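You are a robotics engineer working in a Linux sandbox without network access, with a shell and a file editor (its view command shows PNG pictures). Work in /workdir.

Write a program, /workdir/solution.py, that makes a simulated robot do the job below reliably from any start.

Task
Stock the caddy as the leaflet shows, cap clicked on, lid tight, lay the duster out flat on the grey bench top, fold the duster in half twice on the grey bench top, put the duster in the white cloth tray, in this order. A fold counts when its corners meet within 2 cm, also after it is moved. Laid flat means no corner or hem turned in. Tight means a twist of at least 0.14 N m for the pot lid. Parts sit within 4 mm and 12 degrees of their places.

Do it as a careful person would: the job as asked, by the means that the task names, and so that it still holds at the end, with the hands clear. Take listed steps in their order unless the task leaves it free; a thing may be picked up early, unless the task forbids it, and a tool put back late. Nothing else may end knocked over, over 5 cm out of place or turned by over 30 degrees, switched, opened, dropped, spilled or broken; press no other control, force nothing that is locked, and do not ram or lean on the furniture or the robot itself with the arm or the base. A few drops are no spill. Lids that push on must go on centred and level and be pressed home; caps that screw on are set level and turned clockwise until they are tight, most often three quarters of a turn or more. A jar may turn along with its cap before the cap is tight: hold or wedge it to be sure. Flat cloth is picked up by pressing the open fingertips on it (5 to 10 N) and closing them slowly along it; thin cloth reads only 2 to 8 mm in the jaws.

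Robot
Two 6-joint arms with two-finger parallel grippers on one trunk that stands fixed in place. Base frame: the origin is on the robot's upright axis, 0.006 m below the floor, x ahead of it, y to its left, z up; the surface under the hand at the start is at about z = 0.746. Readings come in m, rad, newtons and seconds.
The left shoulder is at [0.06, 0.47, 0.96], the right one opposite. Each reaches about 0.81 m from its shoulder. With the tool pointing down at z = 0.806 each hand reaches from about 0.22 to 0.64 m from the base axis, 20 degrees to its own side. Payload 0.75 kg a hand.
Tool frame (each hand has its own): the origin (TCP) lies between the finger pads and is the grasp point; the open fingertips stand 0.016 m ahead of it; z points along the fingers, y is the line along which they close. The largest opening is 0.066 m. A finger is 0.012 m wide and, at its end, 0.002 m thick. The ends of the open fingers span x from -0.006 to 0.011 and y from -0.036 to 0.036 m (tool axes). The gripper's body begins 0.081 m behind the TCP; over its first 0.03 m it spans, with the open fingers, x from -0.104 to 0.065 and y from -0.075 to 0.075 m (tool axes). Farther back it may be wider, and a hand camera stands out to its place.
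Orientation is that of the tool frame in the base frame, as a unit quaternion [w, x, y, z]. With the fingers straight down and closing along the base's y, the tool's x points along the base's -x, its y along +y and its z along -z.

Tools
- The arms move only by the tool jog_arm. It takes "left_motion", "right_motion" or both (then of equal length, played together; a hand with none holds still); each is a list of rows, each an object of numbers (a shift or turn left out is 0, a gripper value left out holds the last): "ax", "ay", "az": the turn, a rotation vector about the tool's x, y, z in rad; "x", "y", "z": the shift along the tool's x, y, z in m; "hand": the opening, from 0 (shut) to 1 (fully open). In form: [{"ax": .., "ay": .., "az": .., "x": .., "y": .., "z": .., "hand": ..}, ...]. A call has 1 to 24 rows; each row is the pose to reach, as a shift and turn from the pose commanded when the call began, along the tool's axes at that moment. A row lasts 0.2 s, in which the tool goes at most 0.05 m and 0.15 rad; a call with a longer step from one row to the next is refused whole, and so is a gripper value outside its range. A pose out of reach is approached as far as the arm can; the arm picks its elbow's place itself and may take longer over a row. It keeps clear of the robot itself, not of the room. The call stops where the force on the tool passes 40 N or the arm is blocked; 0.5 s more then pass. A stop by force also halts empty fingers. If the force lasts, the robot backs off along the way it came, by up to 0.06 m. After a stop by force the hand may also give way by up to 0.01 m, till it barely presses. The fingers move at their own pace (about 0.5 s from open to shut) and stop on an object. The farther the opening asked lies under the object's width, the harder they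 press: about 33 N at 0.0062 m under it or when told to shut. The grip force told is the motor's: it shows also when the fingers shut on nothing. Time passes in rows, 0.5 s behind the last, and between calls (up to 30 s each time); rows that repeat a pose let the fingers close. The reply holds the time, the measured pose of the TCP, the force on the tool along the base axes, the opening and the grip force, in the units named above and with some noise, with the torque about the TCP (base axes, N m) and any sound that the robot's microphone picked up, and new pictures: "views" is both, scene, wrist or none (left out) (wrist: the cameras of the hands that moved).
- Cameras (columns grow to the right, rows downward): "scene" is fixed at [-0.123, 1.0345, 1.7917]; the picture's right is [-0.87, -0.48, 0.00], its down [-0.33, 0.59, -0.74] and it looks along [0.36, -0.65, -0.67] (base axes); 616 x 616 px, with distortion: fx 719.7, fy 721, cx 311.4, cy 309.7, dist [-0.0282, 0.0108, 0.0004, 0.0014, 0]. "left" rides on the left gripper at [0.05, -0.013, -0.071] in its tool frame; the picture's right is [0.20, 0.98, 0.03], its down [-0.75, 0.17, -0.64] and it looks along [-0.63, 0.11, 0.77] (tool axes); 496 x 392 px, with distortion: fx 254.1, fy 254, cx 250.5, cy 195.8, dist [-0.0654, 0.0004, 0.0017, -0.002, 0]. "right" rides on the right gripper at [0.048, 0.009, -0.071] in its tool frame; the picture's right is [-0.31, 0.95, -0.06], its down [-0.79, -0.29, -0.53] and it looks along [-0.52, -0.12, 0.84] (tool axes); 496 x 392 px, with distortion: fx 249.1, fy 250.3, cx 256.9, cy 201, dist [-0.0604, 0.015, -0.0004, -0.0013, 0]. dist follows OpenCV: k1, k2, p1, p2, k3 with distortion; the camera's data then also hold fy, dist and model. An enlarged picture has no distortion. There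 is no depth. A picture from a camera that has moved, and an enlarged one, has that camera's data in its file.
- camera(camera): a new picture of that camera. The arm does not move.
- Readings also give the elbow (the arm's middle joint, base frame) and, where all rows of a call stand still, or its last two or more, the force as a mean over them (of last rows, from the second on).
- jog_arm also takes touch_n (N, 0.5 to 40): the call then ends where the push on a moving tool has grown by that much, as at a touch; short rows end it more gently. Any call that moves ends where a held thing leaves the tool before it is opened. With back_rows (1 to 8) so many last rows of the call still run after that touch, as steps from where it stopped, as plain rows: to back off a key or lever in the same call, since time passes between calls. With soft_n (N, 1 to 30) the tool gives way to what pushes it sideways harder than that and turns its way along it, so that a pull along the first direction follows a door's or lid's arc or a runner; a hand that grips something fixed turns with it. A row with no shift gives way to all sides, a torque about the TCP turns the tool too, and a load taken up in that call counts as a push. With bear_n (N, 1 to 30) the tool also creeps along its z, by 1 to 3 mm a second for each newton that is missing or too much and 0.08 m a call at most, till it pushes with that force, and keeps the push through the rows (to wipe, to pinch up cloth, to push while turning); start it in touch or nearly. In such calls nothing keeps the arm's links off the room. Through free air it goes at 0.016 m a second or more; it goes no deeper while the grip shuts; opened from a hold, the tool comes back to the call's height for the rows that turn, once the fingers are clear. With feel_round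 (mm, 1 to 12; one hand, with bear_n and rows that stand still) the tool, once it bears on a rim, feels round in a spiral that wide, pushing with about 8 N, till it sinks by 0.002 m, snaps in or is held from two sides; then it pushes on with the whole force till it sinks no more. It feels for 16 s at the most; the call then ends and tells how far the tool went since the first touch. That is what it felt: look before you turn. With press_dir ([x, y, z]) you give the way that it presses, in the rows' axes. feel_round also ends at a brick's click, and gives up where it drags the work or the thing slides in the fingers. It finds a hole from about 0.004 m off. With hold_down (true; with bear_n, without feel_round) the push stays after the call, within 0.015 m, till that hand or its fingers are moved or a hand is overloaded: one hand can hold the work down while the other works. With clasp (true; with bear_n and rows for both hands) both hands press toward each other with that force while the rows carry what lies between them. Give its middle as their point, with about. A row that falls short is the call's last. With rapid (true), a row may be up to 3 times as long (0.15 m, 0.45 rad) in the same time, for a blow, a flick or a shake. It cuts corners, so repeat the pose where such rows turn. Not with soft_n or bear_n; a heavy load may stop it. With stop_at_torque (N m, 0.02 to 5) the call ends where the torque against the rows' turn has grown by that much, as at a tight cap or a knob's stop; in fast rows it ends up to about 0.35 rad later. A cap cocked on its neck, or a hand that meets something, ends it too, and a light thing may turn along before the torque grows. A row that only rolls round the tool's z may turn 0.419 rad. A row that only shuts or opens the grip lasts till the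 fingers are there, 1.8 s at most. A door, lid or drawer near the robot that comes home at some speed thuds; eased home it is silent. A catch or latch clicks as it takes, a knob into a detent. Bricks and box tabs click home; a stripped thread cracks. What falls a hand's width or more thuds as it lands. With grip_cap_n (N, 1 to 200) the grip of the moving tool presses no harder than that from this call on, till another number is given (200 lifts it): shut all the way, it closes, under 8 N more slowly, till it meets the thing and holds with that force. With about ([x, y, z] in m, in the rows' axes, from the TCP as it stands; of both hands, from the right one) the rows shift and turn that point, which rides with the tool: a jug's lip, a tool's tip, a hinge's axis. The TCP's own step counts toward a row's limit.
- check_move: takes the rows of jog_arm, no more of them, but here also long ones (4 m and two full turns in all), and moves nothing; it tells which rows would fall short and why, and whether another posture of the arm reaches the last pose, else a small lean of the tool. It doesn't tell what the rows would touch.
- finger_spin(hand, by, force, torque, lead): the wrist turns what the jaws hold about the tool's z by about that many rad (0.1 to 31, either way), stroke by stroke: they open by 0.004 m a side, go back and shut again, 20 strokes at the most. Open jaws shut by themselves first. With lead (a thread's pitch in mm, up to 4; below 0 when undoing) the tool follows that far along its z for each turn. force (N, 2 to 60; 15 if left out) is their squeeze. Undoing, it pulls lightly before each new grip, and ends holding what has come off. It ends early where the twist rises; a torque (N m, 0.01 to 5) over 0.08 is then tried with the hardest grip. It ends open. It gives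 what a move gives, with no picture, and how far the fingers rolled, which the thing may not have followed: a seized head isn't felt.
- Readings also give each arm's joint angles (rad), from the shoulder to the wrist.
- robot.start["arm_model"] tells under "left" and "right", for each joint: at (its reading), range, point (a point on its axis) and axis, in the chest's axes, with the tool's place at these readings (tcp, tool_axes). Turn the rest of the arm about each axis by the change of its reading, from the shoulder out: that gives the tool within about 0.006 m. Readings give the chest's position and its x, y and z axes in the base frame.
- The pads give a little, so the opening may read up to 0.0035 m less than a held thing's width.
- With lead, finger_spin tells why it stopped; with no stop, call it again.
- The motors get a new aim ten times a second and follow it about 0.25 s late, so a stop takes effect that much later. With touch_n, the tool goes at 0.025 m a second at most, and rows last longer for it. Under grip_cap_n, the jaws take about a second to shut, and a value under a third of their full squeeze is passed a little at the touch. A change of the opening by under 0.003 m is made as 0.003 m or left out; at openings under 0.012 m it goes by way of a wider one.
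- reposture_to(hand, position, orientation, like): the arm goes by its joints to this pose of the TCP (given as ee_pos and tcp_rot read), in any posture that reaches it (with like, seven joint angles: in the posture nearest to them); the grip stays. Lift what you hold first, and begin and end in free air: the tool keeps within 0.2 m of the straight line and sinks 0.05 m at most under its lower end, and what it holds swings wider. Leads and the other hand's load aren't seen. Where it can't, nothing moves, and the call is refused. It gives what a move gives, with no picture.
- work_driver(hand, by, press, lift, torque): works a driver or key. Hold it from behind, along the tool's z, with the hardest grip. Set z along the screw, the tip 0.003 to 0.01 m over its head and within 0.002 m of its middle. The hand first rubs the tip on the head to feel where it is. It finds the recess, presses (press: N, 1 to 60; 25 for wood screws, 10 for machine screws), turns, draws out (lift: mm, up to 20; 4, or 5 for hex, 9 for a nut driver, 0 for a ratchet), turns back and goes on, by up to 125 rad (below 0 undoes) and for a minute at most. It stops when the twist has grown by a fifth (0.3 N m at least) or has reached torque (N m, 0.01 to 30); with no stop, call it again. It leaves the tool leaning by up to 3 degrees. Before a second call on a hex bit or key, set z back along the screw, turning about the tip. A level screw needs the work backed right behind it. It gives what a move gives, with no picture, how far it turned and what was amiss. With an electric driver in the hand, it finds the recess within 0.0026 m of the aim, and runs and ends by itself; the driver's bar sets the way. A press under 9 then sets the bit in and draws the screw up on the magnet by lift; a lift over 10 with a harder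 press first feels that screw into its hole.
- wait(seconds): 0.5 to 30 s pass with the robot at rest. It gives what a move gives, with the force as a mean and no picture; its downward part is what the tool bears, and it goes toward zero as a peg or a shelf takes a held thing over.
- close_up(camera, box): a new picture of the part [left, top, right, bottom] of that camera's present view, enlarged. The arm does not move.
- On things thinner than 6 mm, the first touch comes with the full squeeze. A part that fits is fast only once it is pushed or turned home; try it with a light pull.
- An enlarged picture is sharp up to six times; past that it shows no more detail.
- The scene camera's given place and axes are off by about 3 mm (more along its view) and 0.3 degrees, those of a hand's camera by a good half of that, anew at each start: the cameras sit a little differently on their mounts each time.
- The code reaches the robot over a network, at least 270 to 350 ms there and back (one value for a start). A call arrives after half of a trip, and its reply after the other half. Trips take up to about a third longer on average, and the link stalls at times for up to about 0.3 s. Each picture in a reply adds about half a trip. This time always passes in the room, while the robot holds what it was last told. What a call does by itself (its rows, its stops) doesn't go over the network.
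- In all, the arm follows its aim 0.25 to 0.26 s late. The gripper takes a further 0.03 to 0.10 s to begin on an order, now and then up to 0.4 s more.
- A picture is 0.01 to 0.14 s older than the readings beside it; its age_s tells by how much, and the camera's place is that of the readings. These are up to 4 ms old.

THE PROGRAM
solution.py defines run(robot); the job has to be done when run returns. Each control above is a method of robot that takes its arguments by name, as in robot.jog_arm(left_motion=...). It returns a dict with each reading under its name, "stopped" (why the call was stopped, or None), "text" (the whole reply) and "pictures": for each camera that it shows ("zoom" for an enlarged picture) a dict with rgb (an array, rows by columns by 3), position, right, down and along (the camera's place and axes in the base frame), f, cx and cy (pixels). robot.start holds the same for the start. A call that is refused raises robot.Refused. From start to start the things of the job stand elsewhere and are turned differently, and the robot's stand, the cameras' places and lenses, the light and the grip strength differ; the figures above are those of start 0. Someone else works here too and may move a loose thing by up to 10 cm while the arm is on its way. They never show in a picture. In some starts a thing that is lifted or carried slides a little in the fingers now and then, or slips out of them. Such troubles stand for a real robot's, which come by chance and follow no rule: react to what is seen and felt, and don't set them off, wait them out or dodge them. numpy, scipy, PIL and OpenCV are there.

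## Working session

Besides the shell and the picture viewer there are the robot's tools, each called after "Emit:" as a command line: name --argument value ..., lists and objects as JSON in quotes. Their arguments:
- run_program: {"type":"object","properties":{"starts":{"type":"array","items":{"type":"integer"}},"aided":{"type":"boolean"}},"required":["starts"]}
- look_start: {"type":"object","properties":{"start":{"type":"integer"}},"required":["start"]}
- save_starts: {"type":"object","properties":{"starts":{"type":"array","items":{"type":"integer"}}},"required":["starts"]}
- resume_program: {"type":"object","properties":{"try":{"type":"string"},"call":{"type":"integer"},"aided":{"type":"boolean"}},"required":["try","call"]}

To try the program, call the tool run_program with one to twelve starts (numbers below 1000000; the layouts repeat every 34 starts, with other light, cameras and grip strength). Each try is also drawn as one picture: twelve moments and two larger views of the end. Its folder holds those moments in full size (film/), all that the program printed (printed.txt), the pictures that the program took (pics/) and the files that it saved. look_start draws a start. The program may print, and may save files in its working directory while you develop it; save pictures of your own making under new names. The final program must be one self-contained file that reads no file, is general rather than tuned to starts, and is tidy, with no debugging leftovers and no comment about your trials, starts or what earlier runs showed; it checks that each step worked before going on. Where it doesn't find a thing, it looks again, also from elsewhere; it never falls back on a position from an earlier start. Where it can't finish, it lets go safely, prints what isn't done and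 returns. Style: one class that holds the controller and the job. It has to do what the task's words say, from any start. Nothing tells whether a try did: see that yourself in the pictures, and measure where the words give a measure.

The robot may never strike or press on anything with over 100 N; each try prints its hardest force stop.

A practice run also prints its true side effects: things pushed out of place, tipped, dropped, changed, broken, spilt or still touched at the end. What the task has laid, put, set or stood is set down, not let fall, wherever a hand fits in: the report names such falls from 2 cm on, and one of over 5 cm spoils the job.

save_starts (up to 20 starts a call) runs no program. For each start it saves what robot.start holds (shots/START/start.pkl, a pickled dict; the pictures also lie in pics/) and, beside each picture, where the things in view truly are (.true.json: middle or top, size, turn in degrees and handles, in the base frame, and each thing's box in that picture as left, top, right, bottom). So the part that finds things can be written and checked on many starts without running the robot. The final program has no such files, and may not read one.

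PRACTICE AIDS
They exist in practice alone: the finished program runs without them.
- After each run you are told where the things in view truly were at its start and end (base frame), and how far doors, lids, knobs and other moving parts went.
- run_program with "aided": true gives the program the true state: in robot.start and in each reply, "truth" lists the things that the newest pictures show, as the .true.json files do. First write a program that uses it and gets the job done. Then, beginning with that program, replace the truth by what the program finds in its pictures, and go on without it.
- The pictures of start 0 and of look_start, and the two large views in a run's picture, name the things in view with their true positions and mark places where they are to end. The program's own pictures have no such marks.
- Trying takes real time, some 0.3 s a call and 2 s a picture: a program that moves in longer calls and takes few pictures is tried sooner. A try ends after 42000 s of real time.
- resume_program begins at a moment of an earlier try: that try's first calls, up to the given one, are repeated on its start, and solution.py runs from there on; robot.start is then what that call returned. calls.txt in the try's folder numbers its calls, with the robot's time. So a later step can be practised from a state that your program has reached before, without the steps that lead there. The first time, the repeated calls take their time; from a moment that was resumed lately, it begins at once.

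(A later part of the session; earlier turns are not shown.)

```bash
cd /workdir && export PYTHONPATH=$PYTHONPATH:. && cat > tmp/t7.py <<'EOF'
from tmp.lay4 import *
j=state('096_start57','site');j.folds=1
for x in (.405,.43,.45):
    fr=pose(np.eye(3),[x,0,j.level]);near={h:fr@pose(np.eye(3),[-.177,-.068*SENSE[h],0]) for h in HANDS}
    for s in [ENTRY[0],ENTRY[-1],*j.arc()[[0,1,11,12]],*j.arc()[-1]+LEAVING[3:]]:
        print(x,[(np.round(j.side_room(h,near[h],s),3).tolist(),j.postures({h:j.side_hold(h,near[h],s,0)})[h].round(2).tolist()) for h in HANDS])
for x in (.43,.45,.47):
  fr=pose(np.eye(3),[x,0,j.level]);near={h:fr@pose(np.eye(3),[-.177,-.068*SENSE[h],0]) for h in HANDS}
  for sl,e,a in ((.05,.8,1),(-.25,.8,1),(-.25,.8,.9),(-.25,1,1),(-.1,.9,.93)):
    s=j.arc()[-1];s[4:]=sl,e,a*np.pi
    print(x,sl,e,a,[j.postures({h:j.side_hold(h,near[h],s,0)})[h].round(2).tolist() for h in HANDS])
EOF
python tmp/t7.py
```

```text
0.405 [([0.093, 0.0], [0.63, 0.62, 1.95, 1.44, 0.9, -0.8]), ([0.082, 0.0], [0.65, 0.59, 2.0, 1.5, 0.83, -0.87])]
0.405 [([0.028, 0.0], [0.83, 0.68, 2.0, 1.73, 0.8, -0.96]), ([0.028, 0.0], [0.86, 0.66, 2.05, 1.8, 0.73, -1.03])]
0.405 [([0.012, 0.4], [0.97, 0.6, 2.11, 2.02, 0.4, -0.88]), ([0.01, 0.2], [1.0, 0.58, 2.15, 2.13, 0.34, -0.98])]
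0.405 [([0.03, 0.0], [0.86, 0.56, 2.03, 1.5, 0.61, -0.28]), ([0.03, 0.0], [0.88, 0.54, 2.08, 1.58, 0.53, -0.36])]
0.405 [([0.083, 0.0], [0.55, 1.0, 1.0, 0.66, 0.82, 2.89]), ([0.082, 0.0], [0.56, 0.94, 1.1, 0.71, 0.7, 2.89])]
0.405 [([-0.006, 0.0], [0.52, 1.27, 0.53, 0.58, 1.17, 2.89]), ([0.084, 0.0], [0.53, 1.16, 0.74, 0.62, 1.0, 2.89])]
0.405 [([0.073, 0.0], [0.51, 1.19, 0.63, 0.58, 1.15, 2.89]), ([0.083, 0.0], [0.52, 1.1, 0.81, 0.63, 1.0, 2.89])]
0.405 [([0.084, 0.0], [0.48, 1.04, 0.75, 0.58, 1.19, 2.89]), ([0.083, 0.0], [0.49, 0.97, 0.9, 0.62, 1.06, 2.89])]
0.43 [([0.118, 0.0], [0.59, 0.65, 1.86, 1.37, 0.93, -0.74]), ([0.077, 0.0], [0.61, 0.63, 1.92, 1.43, 0.85, -0.81])]
0.43 [([0.053, 0.0], [0.79, 0.7, 1.93, 1.64, 0.82, -0.89]), ([0.053, 0.0], [0.81, 0.68, 1.98, 1.71, 0.75, -0.96])]
0.43 [([0.036, 0.0], [0.91, 0.62, 2.05, 1.86, 0.41, -0.76]), ([0.034, 0.0], [0.94, 0.6, 2.09, 1.97, 0.35, -0.86])]
0.43 [([0.055, 0.0], [0.81, 0.59, 1.96, 1.41, 0.64, -0.22]), ([0.055, 0.0], [0.83, 0.56, 2.01, 1.48, 0.56, -0.29])]
0.43 [([0.083, 0.0], [0.53, 1.1, 0.79, 0.61, 0.92, 2.89]), ([0.082, 0.0], [0.53, 1.03, 0.93, 0.66, 0.79, 2.89])]
0.43 [([-0.182, 0.5], [0.5, 1.43, 0.2, 0.55, 1.32, 2.89]), ([-0.126, 0.0], [0.51, 1.39, 0.28, 0.57, 1.21, 2.88])]
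0.43 [([-0.182, 0.5], [0.49, 1.4, 0.2, 0.55, 1.35, 2.89]), ([0.004, 0.0], [0.5, 1.26, 0.49, 0.59, 1.15, 2.89])]
0.43 [([-0.067, 0.0], [0.46, 1.26, 0.31, 0.55, 1.39, 2.88]), ([0.084, 0.0], [0.47, 1.09, 0.65, 0.59, 1.17, 2.89])]
0.45 [([0.138, 0.0], [0.57, 0.69, 1.79, 1.32, 0.96, -0.69]), ([0.081, 0.0], [0.58, 0.66, 1.85, 1.37, 0.88, -0.76])]
0.45 [([0.073, 0.0], [0.75, 0.73, 1.87, 1.57, 0.84, -0.84]), ([0.073, 0.0], [0.77, 0.7, 1.92, 1.63, 0.76, -0.91])]
0.45 [([0.056, 0.0], [0.87, 0.64, 2.0, 1.73, 0.43, -0.66]), ([0.054, 0.0], [0.9, 0.62, 2.04, 1.84, 0.36, -0.77])]
0.45 [([0.075, 0.0], [0.77, 0.62, 1.9, 1.34, 0.67, -0.17]), ([0.075, 0.0], [0.79, 0.59, 1.95, 1.41, 0.59, -0.24])]
0.45 [([0.039, 0.0], [0.51, 1.22, 0.54, 0.57, 1.04, 2.89]), ([0.082, 0.0], [0.52, 1.12, 0.75, 0.62, 0.87, 2.89])]
0.45 [([-0.182, 0.5], [0.49, 1.43, 0.2, 0.55, 1.33, 2.89]), ([-0.184, 0.5], [0.5, 1.43, 0.2, 0.56, 1.26, 2.89])]
0.45 [([-0.182, 0.5], [0.48, 1.4, 0.2, 0.55, 1.36, 2.89]), ([-0.184, 0.5], [0.48, 1.4, 0.2, 0.56, 1.29, 2.89])]
0.45 [([-0.182, 0.5], [0.45, 1.32, 0.2, 0.55, 1.45, 2.89]), ([-0.184, 0.5], [0.45, 1.32, 0.2, 0.56, 1.37, 2.89])]
0.43 0.05 0.8 1 [[0.45, 1.47, 0.2, 0.77, 1.26, 2.89], [0.46, 1.27, 0.61, 0.85, 1.03, 2.89]]
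0.43 -0.25 0.8 1 [[0.5, 1.14, 0.89, 0.88, 0.77, 2.88], [0.51, 1.08, 1.01, 0.95, 0.66, 2.89]]
0.43 -0.25 0.8 0.9 [[0.56, 1.04, 1.1, 0.88, 0.48, 2.89], [0.57, 0.99, 1.19, 0.99, 0.37, 2.89]]
0.43 -0.25 1 1 [[0.54, 1.21, 0.64, 0.51, 0.97, 2.88], [0.55, 1.13, 0.81, 0.56, 0.81, 2.88]]
0.43 -0.1 0.9 0.93 [[0.53, 1.13, 0.86, 0.67, 0.77, 2.89], [0.54, 1.06, 0.99, 0.74, 0.64, 2.89]]
0.45 0.05 0.8 1 [[0.44, 1.47, 0.2, 0.77, 1.27, 2.89], [0.45, 1.47, 0.2, 0.78, 1.19, 2.89]]
0.45 -0.25 0.8 1 [[0.48, 1.23, 0.69, 0.81, 0.85, 2.88], [0.49, 1.15, 0.85, 0.88, 0.72, 2.88]]
0.45 -0.25 0.8 0.9 [[0.54, 1.11, 0.96, 0.79, 0.54, 2.88], [0.55, 1.05, 1.07, 0.89, 0.43, 2.89]]
0.45 -0.25 1 1 [[0.52, 1.43, 0.2, 0.46, 1.17, 2.89], [0.53, 1.24, 0.58, 0.52, 0.92, 2.88]]
0.45 -0.1 0.9 0.93 [[0.51, 1.23, 0.65, 0.61, 0.86, 2.89], [0.52, 1.14, 0.82, 0.68, 0.72, 2.89]]
0.47 0.05 0.8 1 [[0.43, 1.47, 0.2, 0.77, 1.28, 2.89], [0.43, 1.47, 0.2, 0.79, 1.2, 2.89]]
0.47 -0.25 0.8 1 [[0.47, 1.43, 0.3, 0.7, 1.02, 2.88], [0.47, 1.26, 0.64, 0.81, 0.81, 2.88]]
0.47 -0.25 0.8 0.9 [[0.52, 1.19, 0.79, 0.7, 0.62, 2.88], [0.53, 1.12, 0.93, 0.8, 0.49, 2.89]]
0.47 -0.25 1 1 [[0.5, 1.43, 0.2, 0.46, 1.18, 2.89], [0.51, 1.43, 0.2, 0.48, 1.11, 2.89]]
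0.47 -0.1 0.9 0.93 [[0.5, 1.45, 0.2, 0.53, 1.07, 2.89], [0.51, 1.25, 0.6, 0.62, 0.82, 2.89]]
```

```bash
cd /workdir && export PYTHONPATH=$PYTHONPATH:. && cat > tmp/e6.py <<'EOF'
from dev.ed import *
H='10_head.py';L='70_cloth.py'
sub(H,'''    (0.085, -0.027, 0.033), (0.085, -0.017, 0.007), (0.085, -0.012, 0.003), (0.085, 0.022, 0.003), (0.072, 0.022, 0.002),
    (END_INSET, 0.018, 0.002)]])
SHUTTING = np.linspace(ENTRY[-1], (*ENTRY[-1, :3], 0.0, 0.05, 0.9, 0.0), 8)
''','''    (0.1, -0.027, 0.033), (0.1, -0.017, 0.008), (0.1, -0.012, 0.005), (0.1, 0.023, 0.005), (0.085, 0.023, 0.003),
    (END_INSET, 0.019, 0.003)]])
''')
sub(L,"self.side_stroke(corners, SHUTTING)","self.side_stroke(corners, np.linspace(ENTRY[-1], self.arc()[0], 8))")
put(L,'arc','''
    def arc(self):
        """The stops of hands that turn the duster's near end over for its next fold."""
        half, slant = DUSTER_SIZE[self.folds] / 2, (0.05, -0.25)[self.folds]
        return np.array([(half - (half - END_INSET) * np.cos(angle), ENTRY[-1, 1],
                          0.003 + 0.002 * (1 + self.folds) * angle + (half - END_INSET) * (0.81 * sine + 0.2 * sine ** 4),
                          0.0, slant, 0.83 + (slant - 0.5) * sine ** 2, min(angle, (0.97, 0.9)[self.folds] * np.pi))
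                         for angle in np.linspace(0, np.pi, 13) for sine in [np.sin(angle)]])
''')
sub(L,"-(arc[-1, 0] + ends[hand]) * EX","-(arc[-1, 0] + ends[hand] + 0.003) * EX")
EOF
python tmp/e6.py; python build.py tmp/r5.py; python tmp/t6.py
```

```text
UNKNOWN in_tool
unused: {'work'} set()
0 096_start34 [('122000000000111000000', 13), ('000000000000000000000', 25)] [0.45 0.  ] 0.0 0.3
1 095_start35 [('111000000000000255553', 14), ('022112100000000000000', 12)] [0.45 0.  ] 0.0 0.4
2 096_start36 [('245430245554424552552', -7), ('000000000000000000110', 12)] [0.42 0.  ] 0.0 0.3
3 095_start37 [('000000000000000000101', 12), ('000000000000000000000', 19)] [0.44 0.  ] 0.0 0.3
4 095_start38 [('000000000001000000000', 12), ('000000000000000000000', 14)] [0.47 0.  ] 0.0 0.3
5 096_start39 [('111000000030013443542', 12), ('000000000000000000200', 14)] [0.45 0.  ] 0.0 0.3
6 096_start40 [('000000000000000001212', 13), ('022111000000000000100', 12)] [0.45 0.  ] 0.0 0.3
7 085_start7 [('000000000000000013542', 13), ('001000000000000000200', 13)] [0.47 0.  ] 0.0 0.3
8 095_start42 [('000000000000000132332', 19), ('000000000000000000000', 33)] [ 0.42 -0.08] 0.15 0.4
10 096_start44 [('000000000000000123333', 12), ('033110100000000000200', 13)] [0.42 0.  ] 0.0 0.3
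11 095_start45 [('000000000000000003343', 15), ('044111100000000000000', 12)] [0.42 0.  ] 0.0 0.3
12 093_start12 [('000000000000000000223', 13), ('001000000000000000200', 14)] [0.44 0.  ] 0.0 0.3
13 096_start47 [('000000000000000000223', 12), ('033220000000000000110', 12)] [0.44 0.  ] 0.0 0.3
14 096_start48 [('000000000000000001233', 13), ('000000000000000000100', 12)] [0.45 0.  ] 0.0 0.3
15 095_start49 [('000000000000000000000', 13), ('000000000000000000100', 12)] [0.44 0.  ] 0.0 0.3
17 095_start51 [('000000000000110000000', 12), ('000000000000000000000', 19)] [0.47 0.  ] 0.0 0.3
18 095_start52 [('000000000000000000200', 14), ('011110100000000000200', 13)] [0.5 0. ] 0.0 0.3
19 095_start53 [('000000000000000000000', 13), ('000000000000000000100', 14)] [0.45 0.  ] 0.0 0.3
20 095_start54 [('000000000000000011333', 14), ('000000000000000000000', 12)] [0.45 0.  ] 0.0 0.3
21 096_start55 [('000000000000000012333', 14), ('022110000000000000100', 12)] [0.44 0.  ] 0.0 0.3
22 096_start56 [('544110002455521211222', 12), ('000000100000000000200', 15)] [0.44 0.  ] 0.0 0.3
23 096_start57 [('000000000000000000000', 23), ('000001100000000000100', 16)] [0.45 0.  ] 0.0 0.3
24 096_start58 [('554100001244442110000', 12), ('000000000000000000000', 24)] [ 0.44 -0.05] 0.15 0.4
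27 085_start27 [('000000000000000024454', 11), ('001000100000000000000', 13)] [0.45 0.  ] 0.0 0.3
28 093_start28 [('000000000003001223440', 12), ('001000100000000000210', 13)] [0.42 0.  ] 0.0 0.3
30 093_start30 [('543110002455524543322', 13), ('000000000000000000100', 15)] [0.48 0.  ] 0.0 0.3
32 093_start32 [('100300000000000355550', -4), ('055223100000000000100', 9)] [ 0.47 -0.12] 0.45 1.2
33 093_start33 [('322000000044400012220', 12), ('010000000000000000100', 12)] [ 0.44 -0.05] 0.15 0.4
```

Emit:
resume_program --try "096_start57" --call 472 --aided true

```text
start 57: the program ran to its end; ended at 1181 s after 143 calls; force stops 0; side effects: polishing cloth is still touched; picture: runs/105_start57/film.png
truly, at the start (base frame, m): care caddy middle [0.552, 0.241, 0.747], turned -105.0 degrees; spray can middle [0.53, 0.072, 0.783], turned 171.0 degrees; grease pot middle [0.322, 0.303, 0.758], turned -160.0 degrees; oil bottle middle [0.297, 0.017, 0.782], turned -89.0 degrees; wire brush middle [0.43, -0.414, 0.745], turned 42.0 degrees; brass rod middle [0.385, -0.414, 0.748], turned 42.0 degrees; polishing stone middle [0.332, -0.41, 0.738], turned 6.0 degrees; can cap middle [0.396, 0.013, 0.746], turned -72.0 degrees; pot lid middle [0.512, 0.389, 0.738], turned -11.0 degrees; duster middle [0.537, -0.112, 0.75], its own corners [[0.459, -0.037, 0.733], [0.445, -0.153, 0.736], [0.617, -0.122, 0.733], [0.621, -0.012, 0.739]], 27% lying open; grey bench top top [0.601, -0.057, 0.732], turned -84.0 degrees; white cloth tray top [0.704, -0.385, 0.736], turned -73.0 degrees; tool rest middle [0.373, -0.343, 0.738], turned -138.0 degrees
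truly, at the end (base frame, m): care caddy middle [0.623, 0.381, 0.747], turned -102.0 degrees; spray can middle [0.655, 0.441, 0.79], turned -161.0 degrees; grease pot middle [0.627, 0.321, 0.765], turned 104.0 degrees; oil bottle middle [0.642, 0.382, 0.789], turned 28.0 degrees; wire brush middle [0.605, 0.45, 0.795], turned 167.0 degrees; brass rod middle [0.594, 0.393, 0.794], turned 125.0 degrees; polishing stone middle [0.579, 0.332, 0.789], turned -12.0 degrees; can cap middle [0.655, 0.441, 0.833], turned -31.0 degrees; pot lid middle [0.627, 0.321, 0.789], turned 48.0 degrees; duster middle [0.372, -0.026, 0.743], its own corners [[0.335, 0.107, 0.783], [0.497, -0.068, 0.733], [0.406, -0.023, 0.733], [0.486, -0.001, 0.761]], 39% lying open; grey bench top top [0.601, -0.057, 0.732], turned -84.0 degrees; white cloth tray top [0.704, -0.385, 0.736], turned -73.0 degrees; tool rest middle [0.375, -0.342, 0.738], turned -137.0 degrees; cloth tray middle [0.704, -0.385, 0.745], turned -73.0 degrees
e, span, 0.0, 0.004, 0)], 0.012)
                ^^^^^^^^^^^^^^^^^^^^^^^^^^^^^^^^^^^^^^^^^^^^^^^^^^^^^^^^^^^^^^^^^^^^^^^^^^^^^^^^^^^^^^^^^^^^^^^^^^^^^^^^^^^
  File "solution.py", line 2178, in sweep
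    self.follow(self.joint_rows(self.sweep_rows(stops, step)), widths, touching)
    ~~~~~~~~~~~^^^^^^^^^^^^^^^^^^^^^^^^^^^^^^^^^^^^^^^^^^^^^^^^^^^^^^^^^^^^^^^^^
  File "solution.py", line 894, in follow
    raise RuntimeError(reply["stopped"] or "the arms are in each other's way")
RuntimeError: stopped in row 8 (right hand): the held thing left the tool; the commanded pose is now the measured one
```

```bash
cd /workdir && cat runs/105*/notes.txt | grep -v "SNAP right\|aim " | cut -c1-210
```

```text
STATE (np.float64(0.002871211209544239), -1799083658.0568879, '/workdir/runs/096_start57/state_472_seen.pkl')
[475 897.3] cloth area 1.006 sides [356. 272. 359. 276.] dent 6 | (0.99, 8) [[263, 132, 1], [308, -215, 6], [575, -189, 1], [535, 165, 1]] 
[475 897.3] MARK seen real 4 cpu 2
[487 922.3]    SNAP left [[284, 135, 1], [329, -209, 4], [576, -188, 1], [528, 166, 1]] 0.0602 235 [-3.2  2.   2.8] in
[490 926.6]    SNAP left [[265, 128, 1], [302, -207, 10], [575, -188, 1], [529, 166, 1]] 0.0602 239 [ 3.  -1.4 -3.7] slid
[494 930.3] GRIP left 0.0018 0.0208 [[20, 7, -18]]
[494 930.3] GRIP right 0.0018 0.0217 [[19, -3, -16]]
[499 937.1] cloth track left 2.0899 [534.43 169.44] [-3.  3.] [[399, 142, 148], [439, -192, 146], [576, -187, 1], [533, 166, 1]]
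[499 937.1] cloth track right 2.1073 [ 575.38 -189.12] [1. 2.] [[399, 142, 148], [439, -192, 146], [576, -187, 1], [533, 166, 1]]
[501 942.9]    SNAP down [[531, 163, 23], [568, -176, 23], [577, -186, 1], [537, 166, 1]] [0.0018, 0.0018] [8, 10]
[501 942.9] steeper [[0, 0, 0, 0, 0, 0, 0, 0, 0, 0, 0, 0, 0], [1, 0, 0, 0, 0, 0, 0, 0, 0, 0, 0, 0, 1]]
[507 957.7] cloth area 0.526 sides [362. 141. 364. 141.] dent 5 | (0.52, 12) [[535, 171, 9], [576, -180, 3], [576, -186, 1], [537, 168, 1]] ('GAP', [8, 6, 353, 356, 359, 350])
[507 957.7] MARK seen real 145 cpu 3
[507 957.7] folding place 0.15 [0.45 0.  ] 0.0
[507 957.7] SWIVEL 1.0 0.11
[517 980.5] cloth area 0.526 sides [360. 144. 360. 142.] dent 8 | (0.51, 13) [[283, 76, 9], [633, 58, 3], [639, 58, 1], [287, 78, 1]] ('GAP', [9, 6, 350, 352, 356, 346])
[517 980.5] MARK seen real 189 cpu 4
[524 994.5]    go 0.12 0 0.0229 0.0359
[529 1005.8]    SNAP left [[304, 74, 2], [629, 56, 3], [635, 56, 1], [313, 76, 1]] 0.0605 20 [-2.7  2.4  2.1] in
[532 1010.1]    SNAP left [[228, 74, 3], [577, 69, 3], [583, 69, 1], [237, 76, 1]] 0.0605 31 [ 4.3 -2.  -2.4] slid
[536 1013.8] GRIP left 0.0021 0.0554 [[73, -3, 4], [63, 4, 6]]
[536 1013.8] GRIP right 0.0021 0.0621 []
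[541 1021.4] cloth track left 0.7512 [600.32  68.87] [-39.   8.] [[403, 63, 153], [572, 70, 3], [578, 70, 1], [398, 42, 119]]
[541 1021.4] cloth track right 0.592 [595.94 -67.57] [-37.  15.] [[403, 63, 153], [572, 70, 3], [578, 70, 1], [398, 42, 119]]
[543 1028.3]    SNAP down [[501, 21, 45], [573, 69, 4], [578, 70, 1], [484, -1, 25]] [0.0021, 0.0021] [19, 16]
[543 1028.3] steeper [[0, 0, 0, 0, 0, 0, 0, 0, 0, 0, 0, 0, 0], [0, 0, 0, 0, 0, 0, 0, 0, 0, 0, 0, 0, 0]]
[549 1042.4] cloth area 0.238 sides [181. 150. 133. 148.] dent 12 | (0.23, 43) [[509, 20, 42], [574, 69, 3], [579, 69, 1], [487, -5, 22]] ('GAP', [38, 5, 90, 119, 94, 115])
[549 1042.4] MARK seen real 367 cpu 6
[549 1042.4] PULL right [ 0.44 -0.06] [-0.08 -0.12] False
[558 1060.8] cloth area 0.231 sides [140. 143. 170. 149.] dent 7 | (0.23, 43) [[427, -85, 40], [490, -33, 3], [495, -32, 1], [406, -109, 16]] ('GAP', [39, 5, 89, 118, 94, 114])
[558 1060.8] MARK seen real 418 cpu 7
[558 1060.8] PULL left [ 0.36 -0.05] [-0.04  0.17] False
[567 1079.1] cloth area 0.235 sides [170. 149. 143. 146.] dent 7 | (0.23, 43) [[389, 64, 40], [458, 104, 3], [463, 103, 1], [363, 43, 15]] ('GAP', [41, 5, 87, 117, 92, 113])
[567 1079.1] MARK seen real 471 cpu 9
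[567 1079.1] PULL right [ 0.31 -0.01] [ 0.05 -0.18] False
[577 1101.5] cloth area 0.234 sides [142. 145. 170. 149.] dent 8 | (0.23, 42) [[400, -86, 40], [447, -20, 3], [451, -18, 1], [386, -115, 16]] ('GAP', [40, 4, 89, 117, 93, 113])
[577 1101.5] MARK seen real 530 cpu 12
[577 1101.5] PULL left [ 0.32 -0.07] [-0.    0.22] True
[579 1107.3]    go 0.0 -24 0.0084 0.0293
[595 1139.2] cloth area 0.237 sides [140. 146. 174. 150.] dent 10 | (0.23, 42) [[402, -85, 40], [450, -20, 3], [454, -18, 1], [387, -114, 16]] ('GAP', [40, 4, 88, 118, 93, 113])
[595 1139.2] MARK seen real 645 cpu 14
[595 1139.2] hem -2.6633 [ 0.45 -0.02] 0.8802 [ 0.35 -0.19] 0.7631
[595 1139.2] grips -1 [ 0.45 -0.02] [ 0.35 -0.19] [1, 16] True
[602 1152.8] pinch left 0.036 4.5 0.0038 [-0.5  4.3  8.4] [11.78  5.53  7.83] [424.76 -66.59] lean 0.42
[602 1152.8] pinch right 0.036 4.5 0.0024 [ 0.1 -1.3  9.4] [3.52 0.39 7.04] [ 372.52 -141.46] lean 0.7
[603 1152.8]    SNAP pinched [[414, -67, 25], [452, -37, 9], [455, -33, 1], [395, -103, 12]] [0.0038, 0.0024] [7, 7]
[605 1160.9]    span 0.195 0.1889 [ 2.5 -3.4  0. ] [ 5.5  3.5 -0.3]
[606 1162.7]    span 0.21 0.2011 [ 3.9 -5.   1.2] [ 6.2  3.6 -1.1]
[607 1164.3]    span 0.225 0.2092 [-0.2 -0.9 -2.4] [ 5.8  4.1 -1.2]
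[608 1166.0]    span 0.24 0.2229 [ 6.9 -7.9  1.4] [ 4.6  4.5 -0.8]
[609 1167.8]    span 0.255 0.2293 [ 4.4 -7.2 -0.8] [ 6.6  5.4 -0.7]
[610 1167.8]    SNAP hanging [[481, 109, 352], [466, -77, 170], [452, -52, 214], [526, -53, 191]] [0.0021, 0.0021] [360, 355]
[610 1167.8] LAY 0.354 False
[613 1172.7]    SNAP flung [[540, 133, 213], [558, -55, 27], [532, -23, 71], [611, -26, 54]] [0.0021, 0.0021] [222, 219]
[613 1172.7]    less hanging right 0.09 0.08 0.85 0.6071
[613 1172.7]    less hanging right 0.025 0.055 0.5 0.3571
[615 1180.7]    >> jog_arm stopped in row 8 (right hand): the held thing left the tool; the commanded pose is now the measured one | 
[615 1180.7] Traceback (most recent call last):
  File "solution.py", line 2997, in run
    try: experiment(job)
         ~~~~~~~~~~^^^^^
  File "solution.py", line 3010, in experiment
    j.fold_duster();j.mark('folded')
    ~~~~~~~~~~~~~^^
  File "solution.py", line 2670, in fold_duster
    self.spread(rim, DUSTER_SIZE[:2])
    ~~~~~~~~~~~^^^^^^^^^^^^^^^^^^^^^^
  File "solution.py", line 2487, in spread
    self.lay_hem(line, span, LAYING)
    ~~~~~~~~~~~~^^^^^^^^^^^^^^^^^^^^
  File "solution.py", line 2455, in lay_hem
    self.sweep([*(self.hem_poses(line, span, *stop) for stop in [*stops, (0.002, 0.028, 0.1, 0.25)]),
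    ~~~~~~~~~~^^^^^^^^^^^^^^^^^^^^^^^^^^^^^^^^^^^^^^^^^^^^^^^^^^^^^^^^^^^^^^^^^^^^^^^^^^^^^^^^^^^^^^^
                self.hem_poses(line, span - 0.02, 0.005, 0.01, 0, 0.15), self.hem_poses(line, span, 0.0, 0.004, 0)], 0.012)
                ^^^^^^^^^^^^^^^^^^^^^^^^^^^^^^^^^^^^^^^^^^^^^^^^^^^^^^^^^^^^^^^^^^^^^^^^^^^^^^^^^^^^^^^^^^^^^^^^^^^^^^^^^^^
  File "solution.py", line 2178, in sweep
    self.follow(self.joint_rows(self.sweep_rows(stops, step)), widths, touching)
    ~~~~~~~~~~~^^^^^^^^^^^^^^^^^^^^^^^^^^^^^^^^^^^^^^^^^^^^^^^^^^^^^^^^^^^^^^^^^
  File "solution.py", line 894, in follow
    raise RuntimeError(reply["stopped"] or "the arms are in each other's way")
RuntimeError: stopped in row 8 (right hand): the held thing left the tool; the commanded pose is now the measured one
```

```bash
cd /workdir && export PYTHONPATH=$PYTHONPATH:. && python tmp/show.py 4 400 105_start57:f507,f517,529,530,532,533,535,536
```

```text
(no output)
```

View /workdir/tmp/o.png

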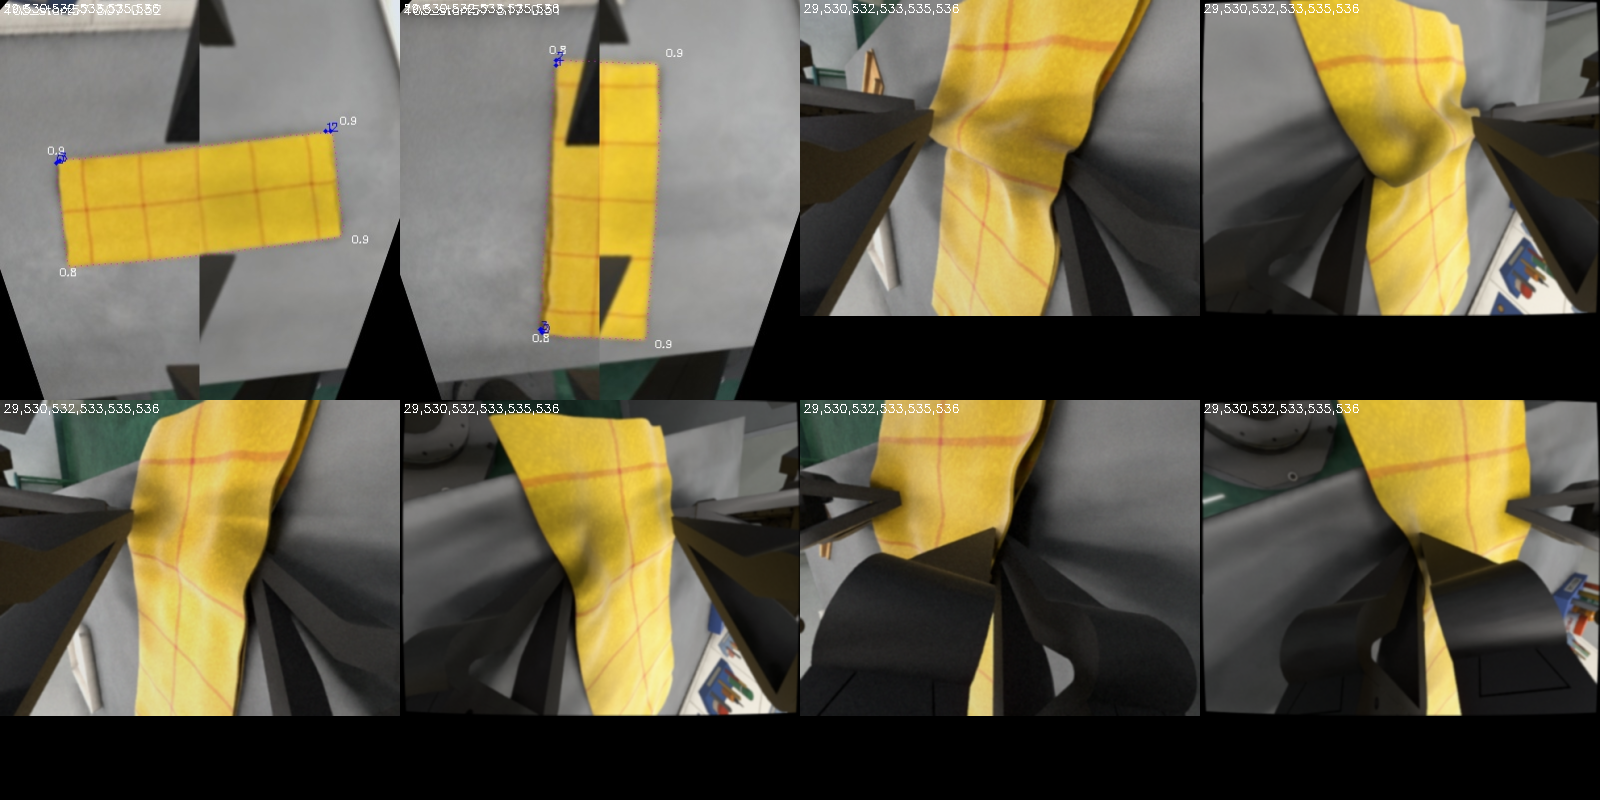

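```bash
cd /workdir && export PYTHONPATH=$PYTHONPATH:. && cat dev/util.py | head -12 && cat > tmp/t8.py <<'EOF'
from dev.util import *
import re
j=state('096_start57','472_seen')
for r in ('100','101','102','103','104','105'):
    run=glob.glob(f'runs/{r}_*')[0];V=views(run[5:]);log={e['n']:e for e in pickle.load(open(run+'/log.pkl','rb'))};L=open(run+'/notes.txt').read().split('\n')
    for i,l in enumerate(L):
        m=re.match(r'\[(\d+) .*SNAP (\w+) (\[\[.*\]\]).* slid',l)
        if not m: continue
        n,h=int(m[1]),m[2];own=np.array(eval(m[3]))/1000+j.level*UP;v=load(V[n]);tips=log[n]['tool'][h]@pose(np.eye(3),TIPS);w=log[n]['reply'].get(h+'_grip_width',.06)
        g=next(x for x in L[i:] if 'GRIP '+h in x)
        along=unit(flat(own[3]+own[2]-own[0]-own[1])) if length(own[0]-own[3])>.1 else unit(flat(own[2]-own[3]))
        low=carry(tips,-SENSE[h]*w/2*EY);c=pose(about_z(bearing(along)),flat(low)+j.level*UP)
        out=[]
        for a,b,z in ((-.01,.005,.008),(0,.022,.005),(.015,.045,.004)):
            ahead=np.arange(-.09,0,.001);grid=carry(c,ahead[:,None,None]*EX+np.outer(np.arange(a,b,.002),SENSE[h]*EY)+z*UP)
            cov=np.median(j.cloth_chart([v],grid),1)>.3;out.append(int(round(-1000*ahead[cov.argmax()])))
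        k=length(own-low).argmin();print(r,n,h,out,'true',(carry(inverse(c),own[k])*1000).round(),g.split('GRIP')[1][-22:])
EOF
python tmp/t8.py
```

```text
import sys,glob,json,pickle;sys.path[:0]=['/workdir/dev','/workdir/tmp']
from lib import *
from mont import mont
def views(run):
    """call number -> (view loader, log entry)"""
    run=sorted(glob.glob(f'/workdir/runs/{run}*'),key=len)[0];log=pickle.load(open(run+'/log.pkl','rb'))
    fs=sorted(glob.glob(run+'/pics/*.png'),key=lambda f:int(f.split('/')[-1].split('_')[0]));ls=[l for l in log if l['control'] in('camera','close_up')]
    fs=fs[len(fs)-len(ls):]
    return {l['n']:(f,l) for f,l in zip(fs,ls)}
def load(e):
    f,l=e;p=json.load(open(f[:-3]+'json'));p['rgb']=cv2.imread(f)[...,::-1];return make_view(p,l['frame'],l['grey'])
def state(run,name=''):
100 490 left [17, 17, 16] true [-16.   9.   1.]  tool [ 18.   0. -17.]
100 491 right [24, 24, 23] true [-22.  -6.  10.]  tool [ 21.  -1. -15.]
100 514 left [25, 25, 23] true [-25.   6.   7.]  tool [ 17.  -1. -15.]
100 515 right [90, 31, 31] true [-29.  -0.  12.]  tool [ 15. -16.  -6.]
100 537 left [25, 25, 24] true [-24.   4.   5.]  tool [ 23.   3. -11.]
100 538 right [24, 23, 24] true [-22. -11.  10.]  tool [ 20.  -2. -20.]
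101 489 left [28, 28, 25] true [-30.   2.   1.]  in tool [24.  7. -2.]
101 490 right [26, 26, 26] true [-25. -10.   8.]  tool [ 19.   5. -19.]
101 512 left [26, 23, 16] true [-26.   2.   4.]  in tool [25.  2. -4.]
101 513 right [16, 17, 17] true [-17.  -6.  15.]  tool [ 14.   1. -21.]
101 536 left [24, 21, 17] true [-25.   9.   4.]  tool [ 20.  10. -11.]
101 537 right [20, 19, 20] true [-18. -15.   9.]  tool [ 15.   1. -20.]
102 490 left [22, 21, 18] true [-23.   8.   1.]  tool [ 20.   8. -16.]
102 491 right [26, 26, 26] true [-23. -11.   9.]  tool [ 20.  -2. -18.]
103 490 left [22, 21, 19] true [-22.   8.   1.]  tool [ 19.  10. -15.]
103 491 right [22, 22, 21] true [-20. -13.  11.]  tool [ 18.   1. -21.]
104 490 left [25, 24, 21] true [-26.   4.   1.]  0.0208 [[24, 6, -11]]
104 491 right [21, 20, 20] true [-19. -12.  12.]  0.0206 [[15, 1, -22]]
105 490 left [19, 19, 17] true [-18.  11.   1.]  0.0208 [[20, 7, -18]]
105 491 right [23, 23, 22] true [-21.  -9.  10.] 0.0217 [[19, -3, -16]]
105 532 left [64, 67, 71] true [-64.  14.   1.] 3, -3, 4], [63, 4, 6]]
105 533 right [69, 71, 71] true [-65. 119.   1.] right 0.0021 0.0621 []
```

```bash
cd /workdir && export PYTHONPATH=$PYTHONPATH:. && cat > tmp/e7.py <<'EOF'
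from dev.ed import *
H='10_head.py';L='70_cloth.py'
put(L,'take_sides','''
    def take_sides(self, corners):
        """Put a finger under each ruck; then, while the other holds the duster, slide each hand to its corner and shut it.

        Gives the corners as they have come to lie and how far they stand out beyond the fingers.
        """
        entry, shut, corners, ends = self.side_path(corners, ENTRY), self.arc()[0], dict(corners), {}
        holding = np.linspace(ENTRY[-2], shut + ENTRY[-2] - ENTRY[-1], 7)
        self.hover_over(entry[0], ENTRY[0, 3])
        self.sweep(entry[1:2], 0.012, touching=False)
        self.sweep(entry[2:-1], 0.007)
        self.side_stroke({"right": corners["right"]}, holding)
        for hand in HANDS:
            if hand == "right":
                self.side_stroke({hand: corners[hand]}, holding[::-1])
            for left in (2, 1, 0):
                self.sweep(self.side_path({hand: corners[hand]}, ENTRY[-1:]), 0.008)
                ends[hand] = self.overhang(hand, corners[hand])
                self.note('   slid', hand, ends[hand], self.own())  #D
                if ends[hand] < END_INSET + 0.008 or not left:
                    break
                corners[hand] = corners[hand] @ pose(np.eye(3), max(END_INSET - ends[hand], -0.02) * EX)
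            self.side_stroke({hand: corners[hand]}, np.linspace(ENTRY[-1], shut, 8))
        return corners, ends
''')
put(L,'overhang','''
    def overhang(self, hand, corner):
        """How far the duster's end stands out beyond the finger that is under it near a corner."""
        finger = flat(carry(self.tips(hand), -SENSE[hand] * self.width(hand) / 2 * EY)) + (self.level + 0.005) * UP
        beyond = np.arange(0.08, 0.0, -0.001)
        grid = carry(pose(corner[:3, :3], finger), np.outer(np.arange(0, 0.022, 0.002), SENSE[hand] * EY) - beyond[:, None, None] * EX)
        covered = np.median(self.cloth_chart([self.look(hand)], grid), 1) > 0.3
        return beyond[covered.argmax()] if covered.any() else 0.0
''')
sub(L,'''        near = {hand: aims[hand] @ corner for hand, corner in self.corners_of(rim, -1).items()}
        self.pulls += 1
        self.take_sides(near)
        ends = {hand: self.overhang(hand, near[hand]) for hand in HANDS}
''','''        self.pulls += 1
        near, ends = self.take_sides({hand: aims[hand] @ corner for hand, corner in self.corners_of(rim, -1).items()})
        self.peek('left')  #D
''')
sub(L,"-(arc[-1, 0] + ends[hand] + 0.003) * EX","-(arc[-1, 0] + ends[hand]) * EX")
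sub(H,"(*spot, 0.06, -0.3, 0.65, 0.0)","(*spot, 0.05, -0.3, 0.68, 0.0)")
EOF
python tmp/e7.py; cat > tmp/r5.py <<'EOF'
MARKS=('seen',)
def experiment(j):
    def stop(*a): raise KeyError('spread')
    j.spread=stop
    j.fold_duster();j.mark('folded')
    j.put_away();j.mark('away')
EOF
python build.py tmp/r5.py
```

```text
UNKNOWN in_tool
unused: {'work'} set()
```

Emit:
resume_program --try "096_start57" --call 472 --aided true

```text
start 57: the program ran to its end; ended at 898 s after 3 calls; force stops 0; side effects: none; picture: runs/106_start57/film.png
truly, at the start (base frame, m): care caddy middle [0.552, 0.241, 0.747], turned -105.0 degrees; spray can middle [0.53, 0.072, 0.783], turned 171.0 degrees; grease pot middle [0.322, 0.303, 0.758], turned -160.0 degrees; oil bottle middle [0.297, 0.017, 0.782], turned -89.0 degrees; wire brush middle [0.43, -0.414, 0.745], turned 42.0 degrees; brass rod middle [0.385, -0.414, 0.748], turned 42.0 degrees; polishing stone middle [0.332, -0.41, 0.738], turned 6.0 degrees; can cap middle [0.396, 0.013, 0.746], turned -72.0 degrees; pot lid middle [0.512, 0.389, 0.738], turned -11.0 degrees; duster middle [0.537, -0.112, 0.75], its own corners [[0.459, -0.037, 0.733], [0.445, -0.153, 0.736], [0.617, -0.122, 0.733], [0.621, -0.012, 0.739]], 27% lying open; grey bench top top [0.601, -0.057, 0.732], turned -84.0 degrees; white cloth tray top [0.704, -0.385, 0.736], turned -73.0 degrees; tool rest middle [0.373, -0.343, 0.738], turned -138.0 degrees
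truly, at the end (base frame, m): care caddy middle [0.623, 0.381, 0.747], turned -102.0 degrees; spray can middle [0.655, 0.441, 0.79], turned -161.0 degrees; grease pot middle [0.627, 0.321, 0.765], turned 104.0 degrees; oil bottle middle [0.642, 0.382, 0.789], turned 28.0 degrees; wire brush middle [0.605, 0.45, 0.795], turned 167.0 degrees; brass rod middle [0.594, 0.393, 0.794], turned 125.0 degrees; polishing stone middle [0.579, 0.332, 0.789], turned -12.0 degrees; can cap middle [0.655, 0.441, 0.833], turned -31.0 degrees; pot lid middle [0.627, 0.321, 0.789], turned 48.0 degrees; duster middle [0.419, -0.026, 0.734], its own corners [[0.262, 0.133, 0.733], [0.305, -0.214, 0.738], [0.572, -0.19, 0.733], [0.534, 0.164, 0.733]], 99% lying open; grey bench top top [0.601, -0.057, 0.732], turned -84.0 degrees; white cloth tray top [0.704, -0.385, 0.736], turned -73.0 degrees; tool rest middle [0.375, -0.342, 0.738], turned -137.0 degrees; cloth tray middle [0.704, -0.385, 0.745], turned -73.0 degrees
py", line 3010, in run
    try: experiment(job)
         ~~~~~~~~~~^^^^^
  File "solution.py", line 3025, in experiment
    j.fold_duster();j.mark('folded')
    ~~~~~~~~~~~~~^^
  File "solution.py", line 2680, in fold_duster
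    self.mark('seen')  #D
    ~~~~~~~~~^^^^^^^^
  File "solution.py", line 2944, in mark
    pickle.dump(d, open(f'state_{self.n}_{name}.pkl', 'wb')); self.note('MARK', name, 'real', round(time.time() - self.t0), 'cpu', round(time.process_time()))
    ~~~~~~~~~~~^^^^^^^^^^^^^^^^^^^^^^^^^^^^^^^^^^^^^^^^^^^^^
AttributeError: Can't get local object 'experiment.<locals>.stop'
```

```bash
cd /workdir && cat runs/106*/notes.txt | grep -v "SNAP [lr]\|aim \|MARK" | cut -c1-210
```

```text
STATE (np.float64(0.002871211209544239), -1799083658.0568879, '/workdir/runs/096_start57/state_472_seen.pkl')
[475 897.0] cloth area 1.006 sides [356. 272. 359. 276.] dent 6 | (0.99, 8) [[263, 132, 1], [308, -215, 6], [575, -189, 1], [535, 165, 1]] 
[475 897.0] Traceback (most recent call last):
  File "solution.py", line 3010, in run
    try: experiment(job)
         ~~~~~~~~~~^^^^^
  File "solution.py", line 3025, in experiment
    j.fold_duster();j.mark('folded')
    ~~~~~~~~~~~~~^^
  File "solution.py", line 2680, in fold_duster
    self.mark('seen')  #D
    ~~~~~~~~~^^^^^^^^
  File "solution.py", line 2944, in mark
    ~~~~~~~~~~~^^^^^^^^^^^^^^^^^^^^^^^^^^^^^^^^^^^^^^^^^^^^^
AttributeError: Can't get local object 'experiment.<locals>.stop'
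```

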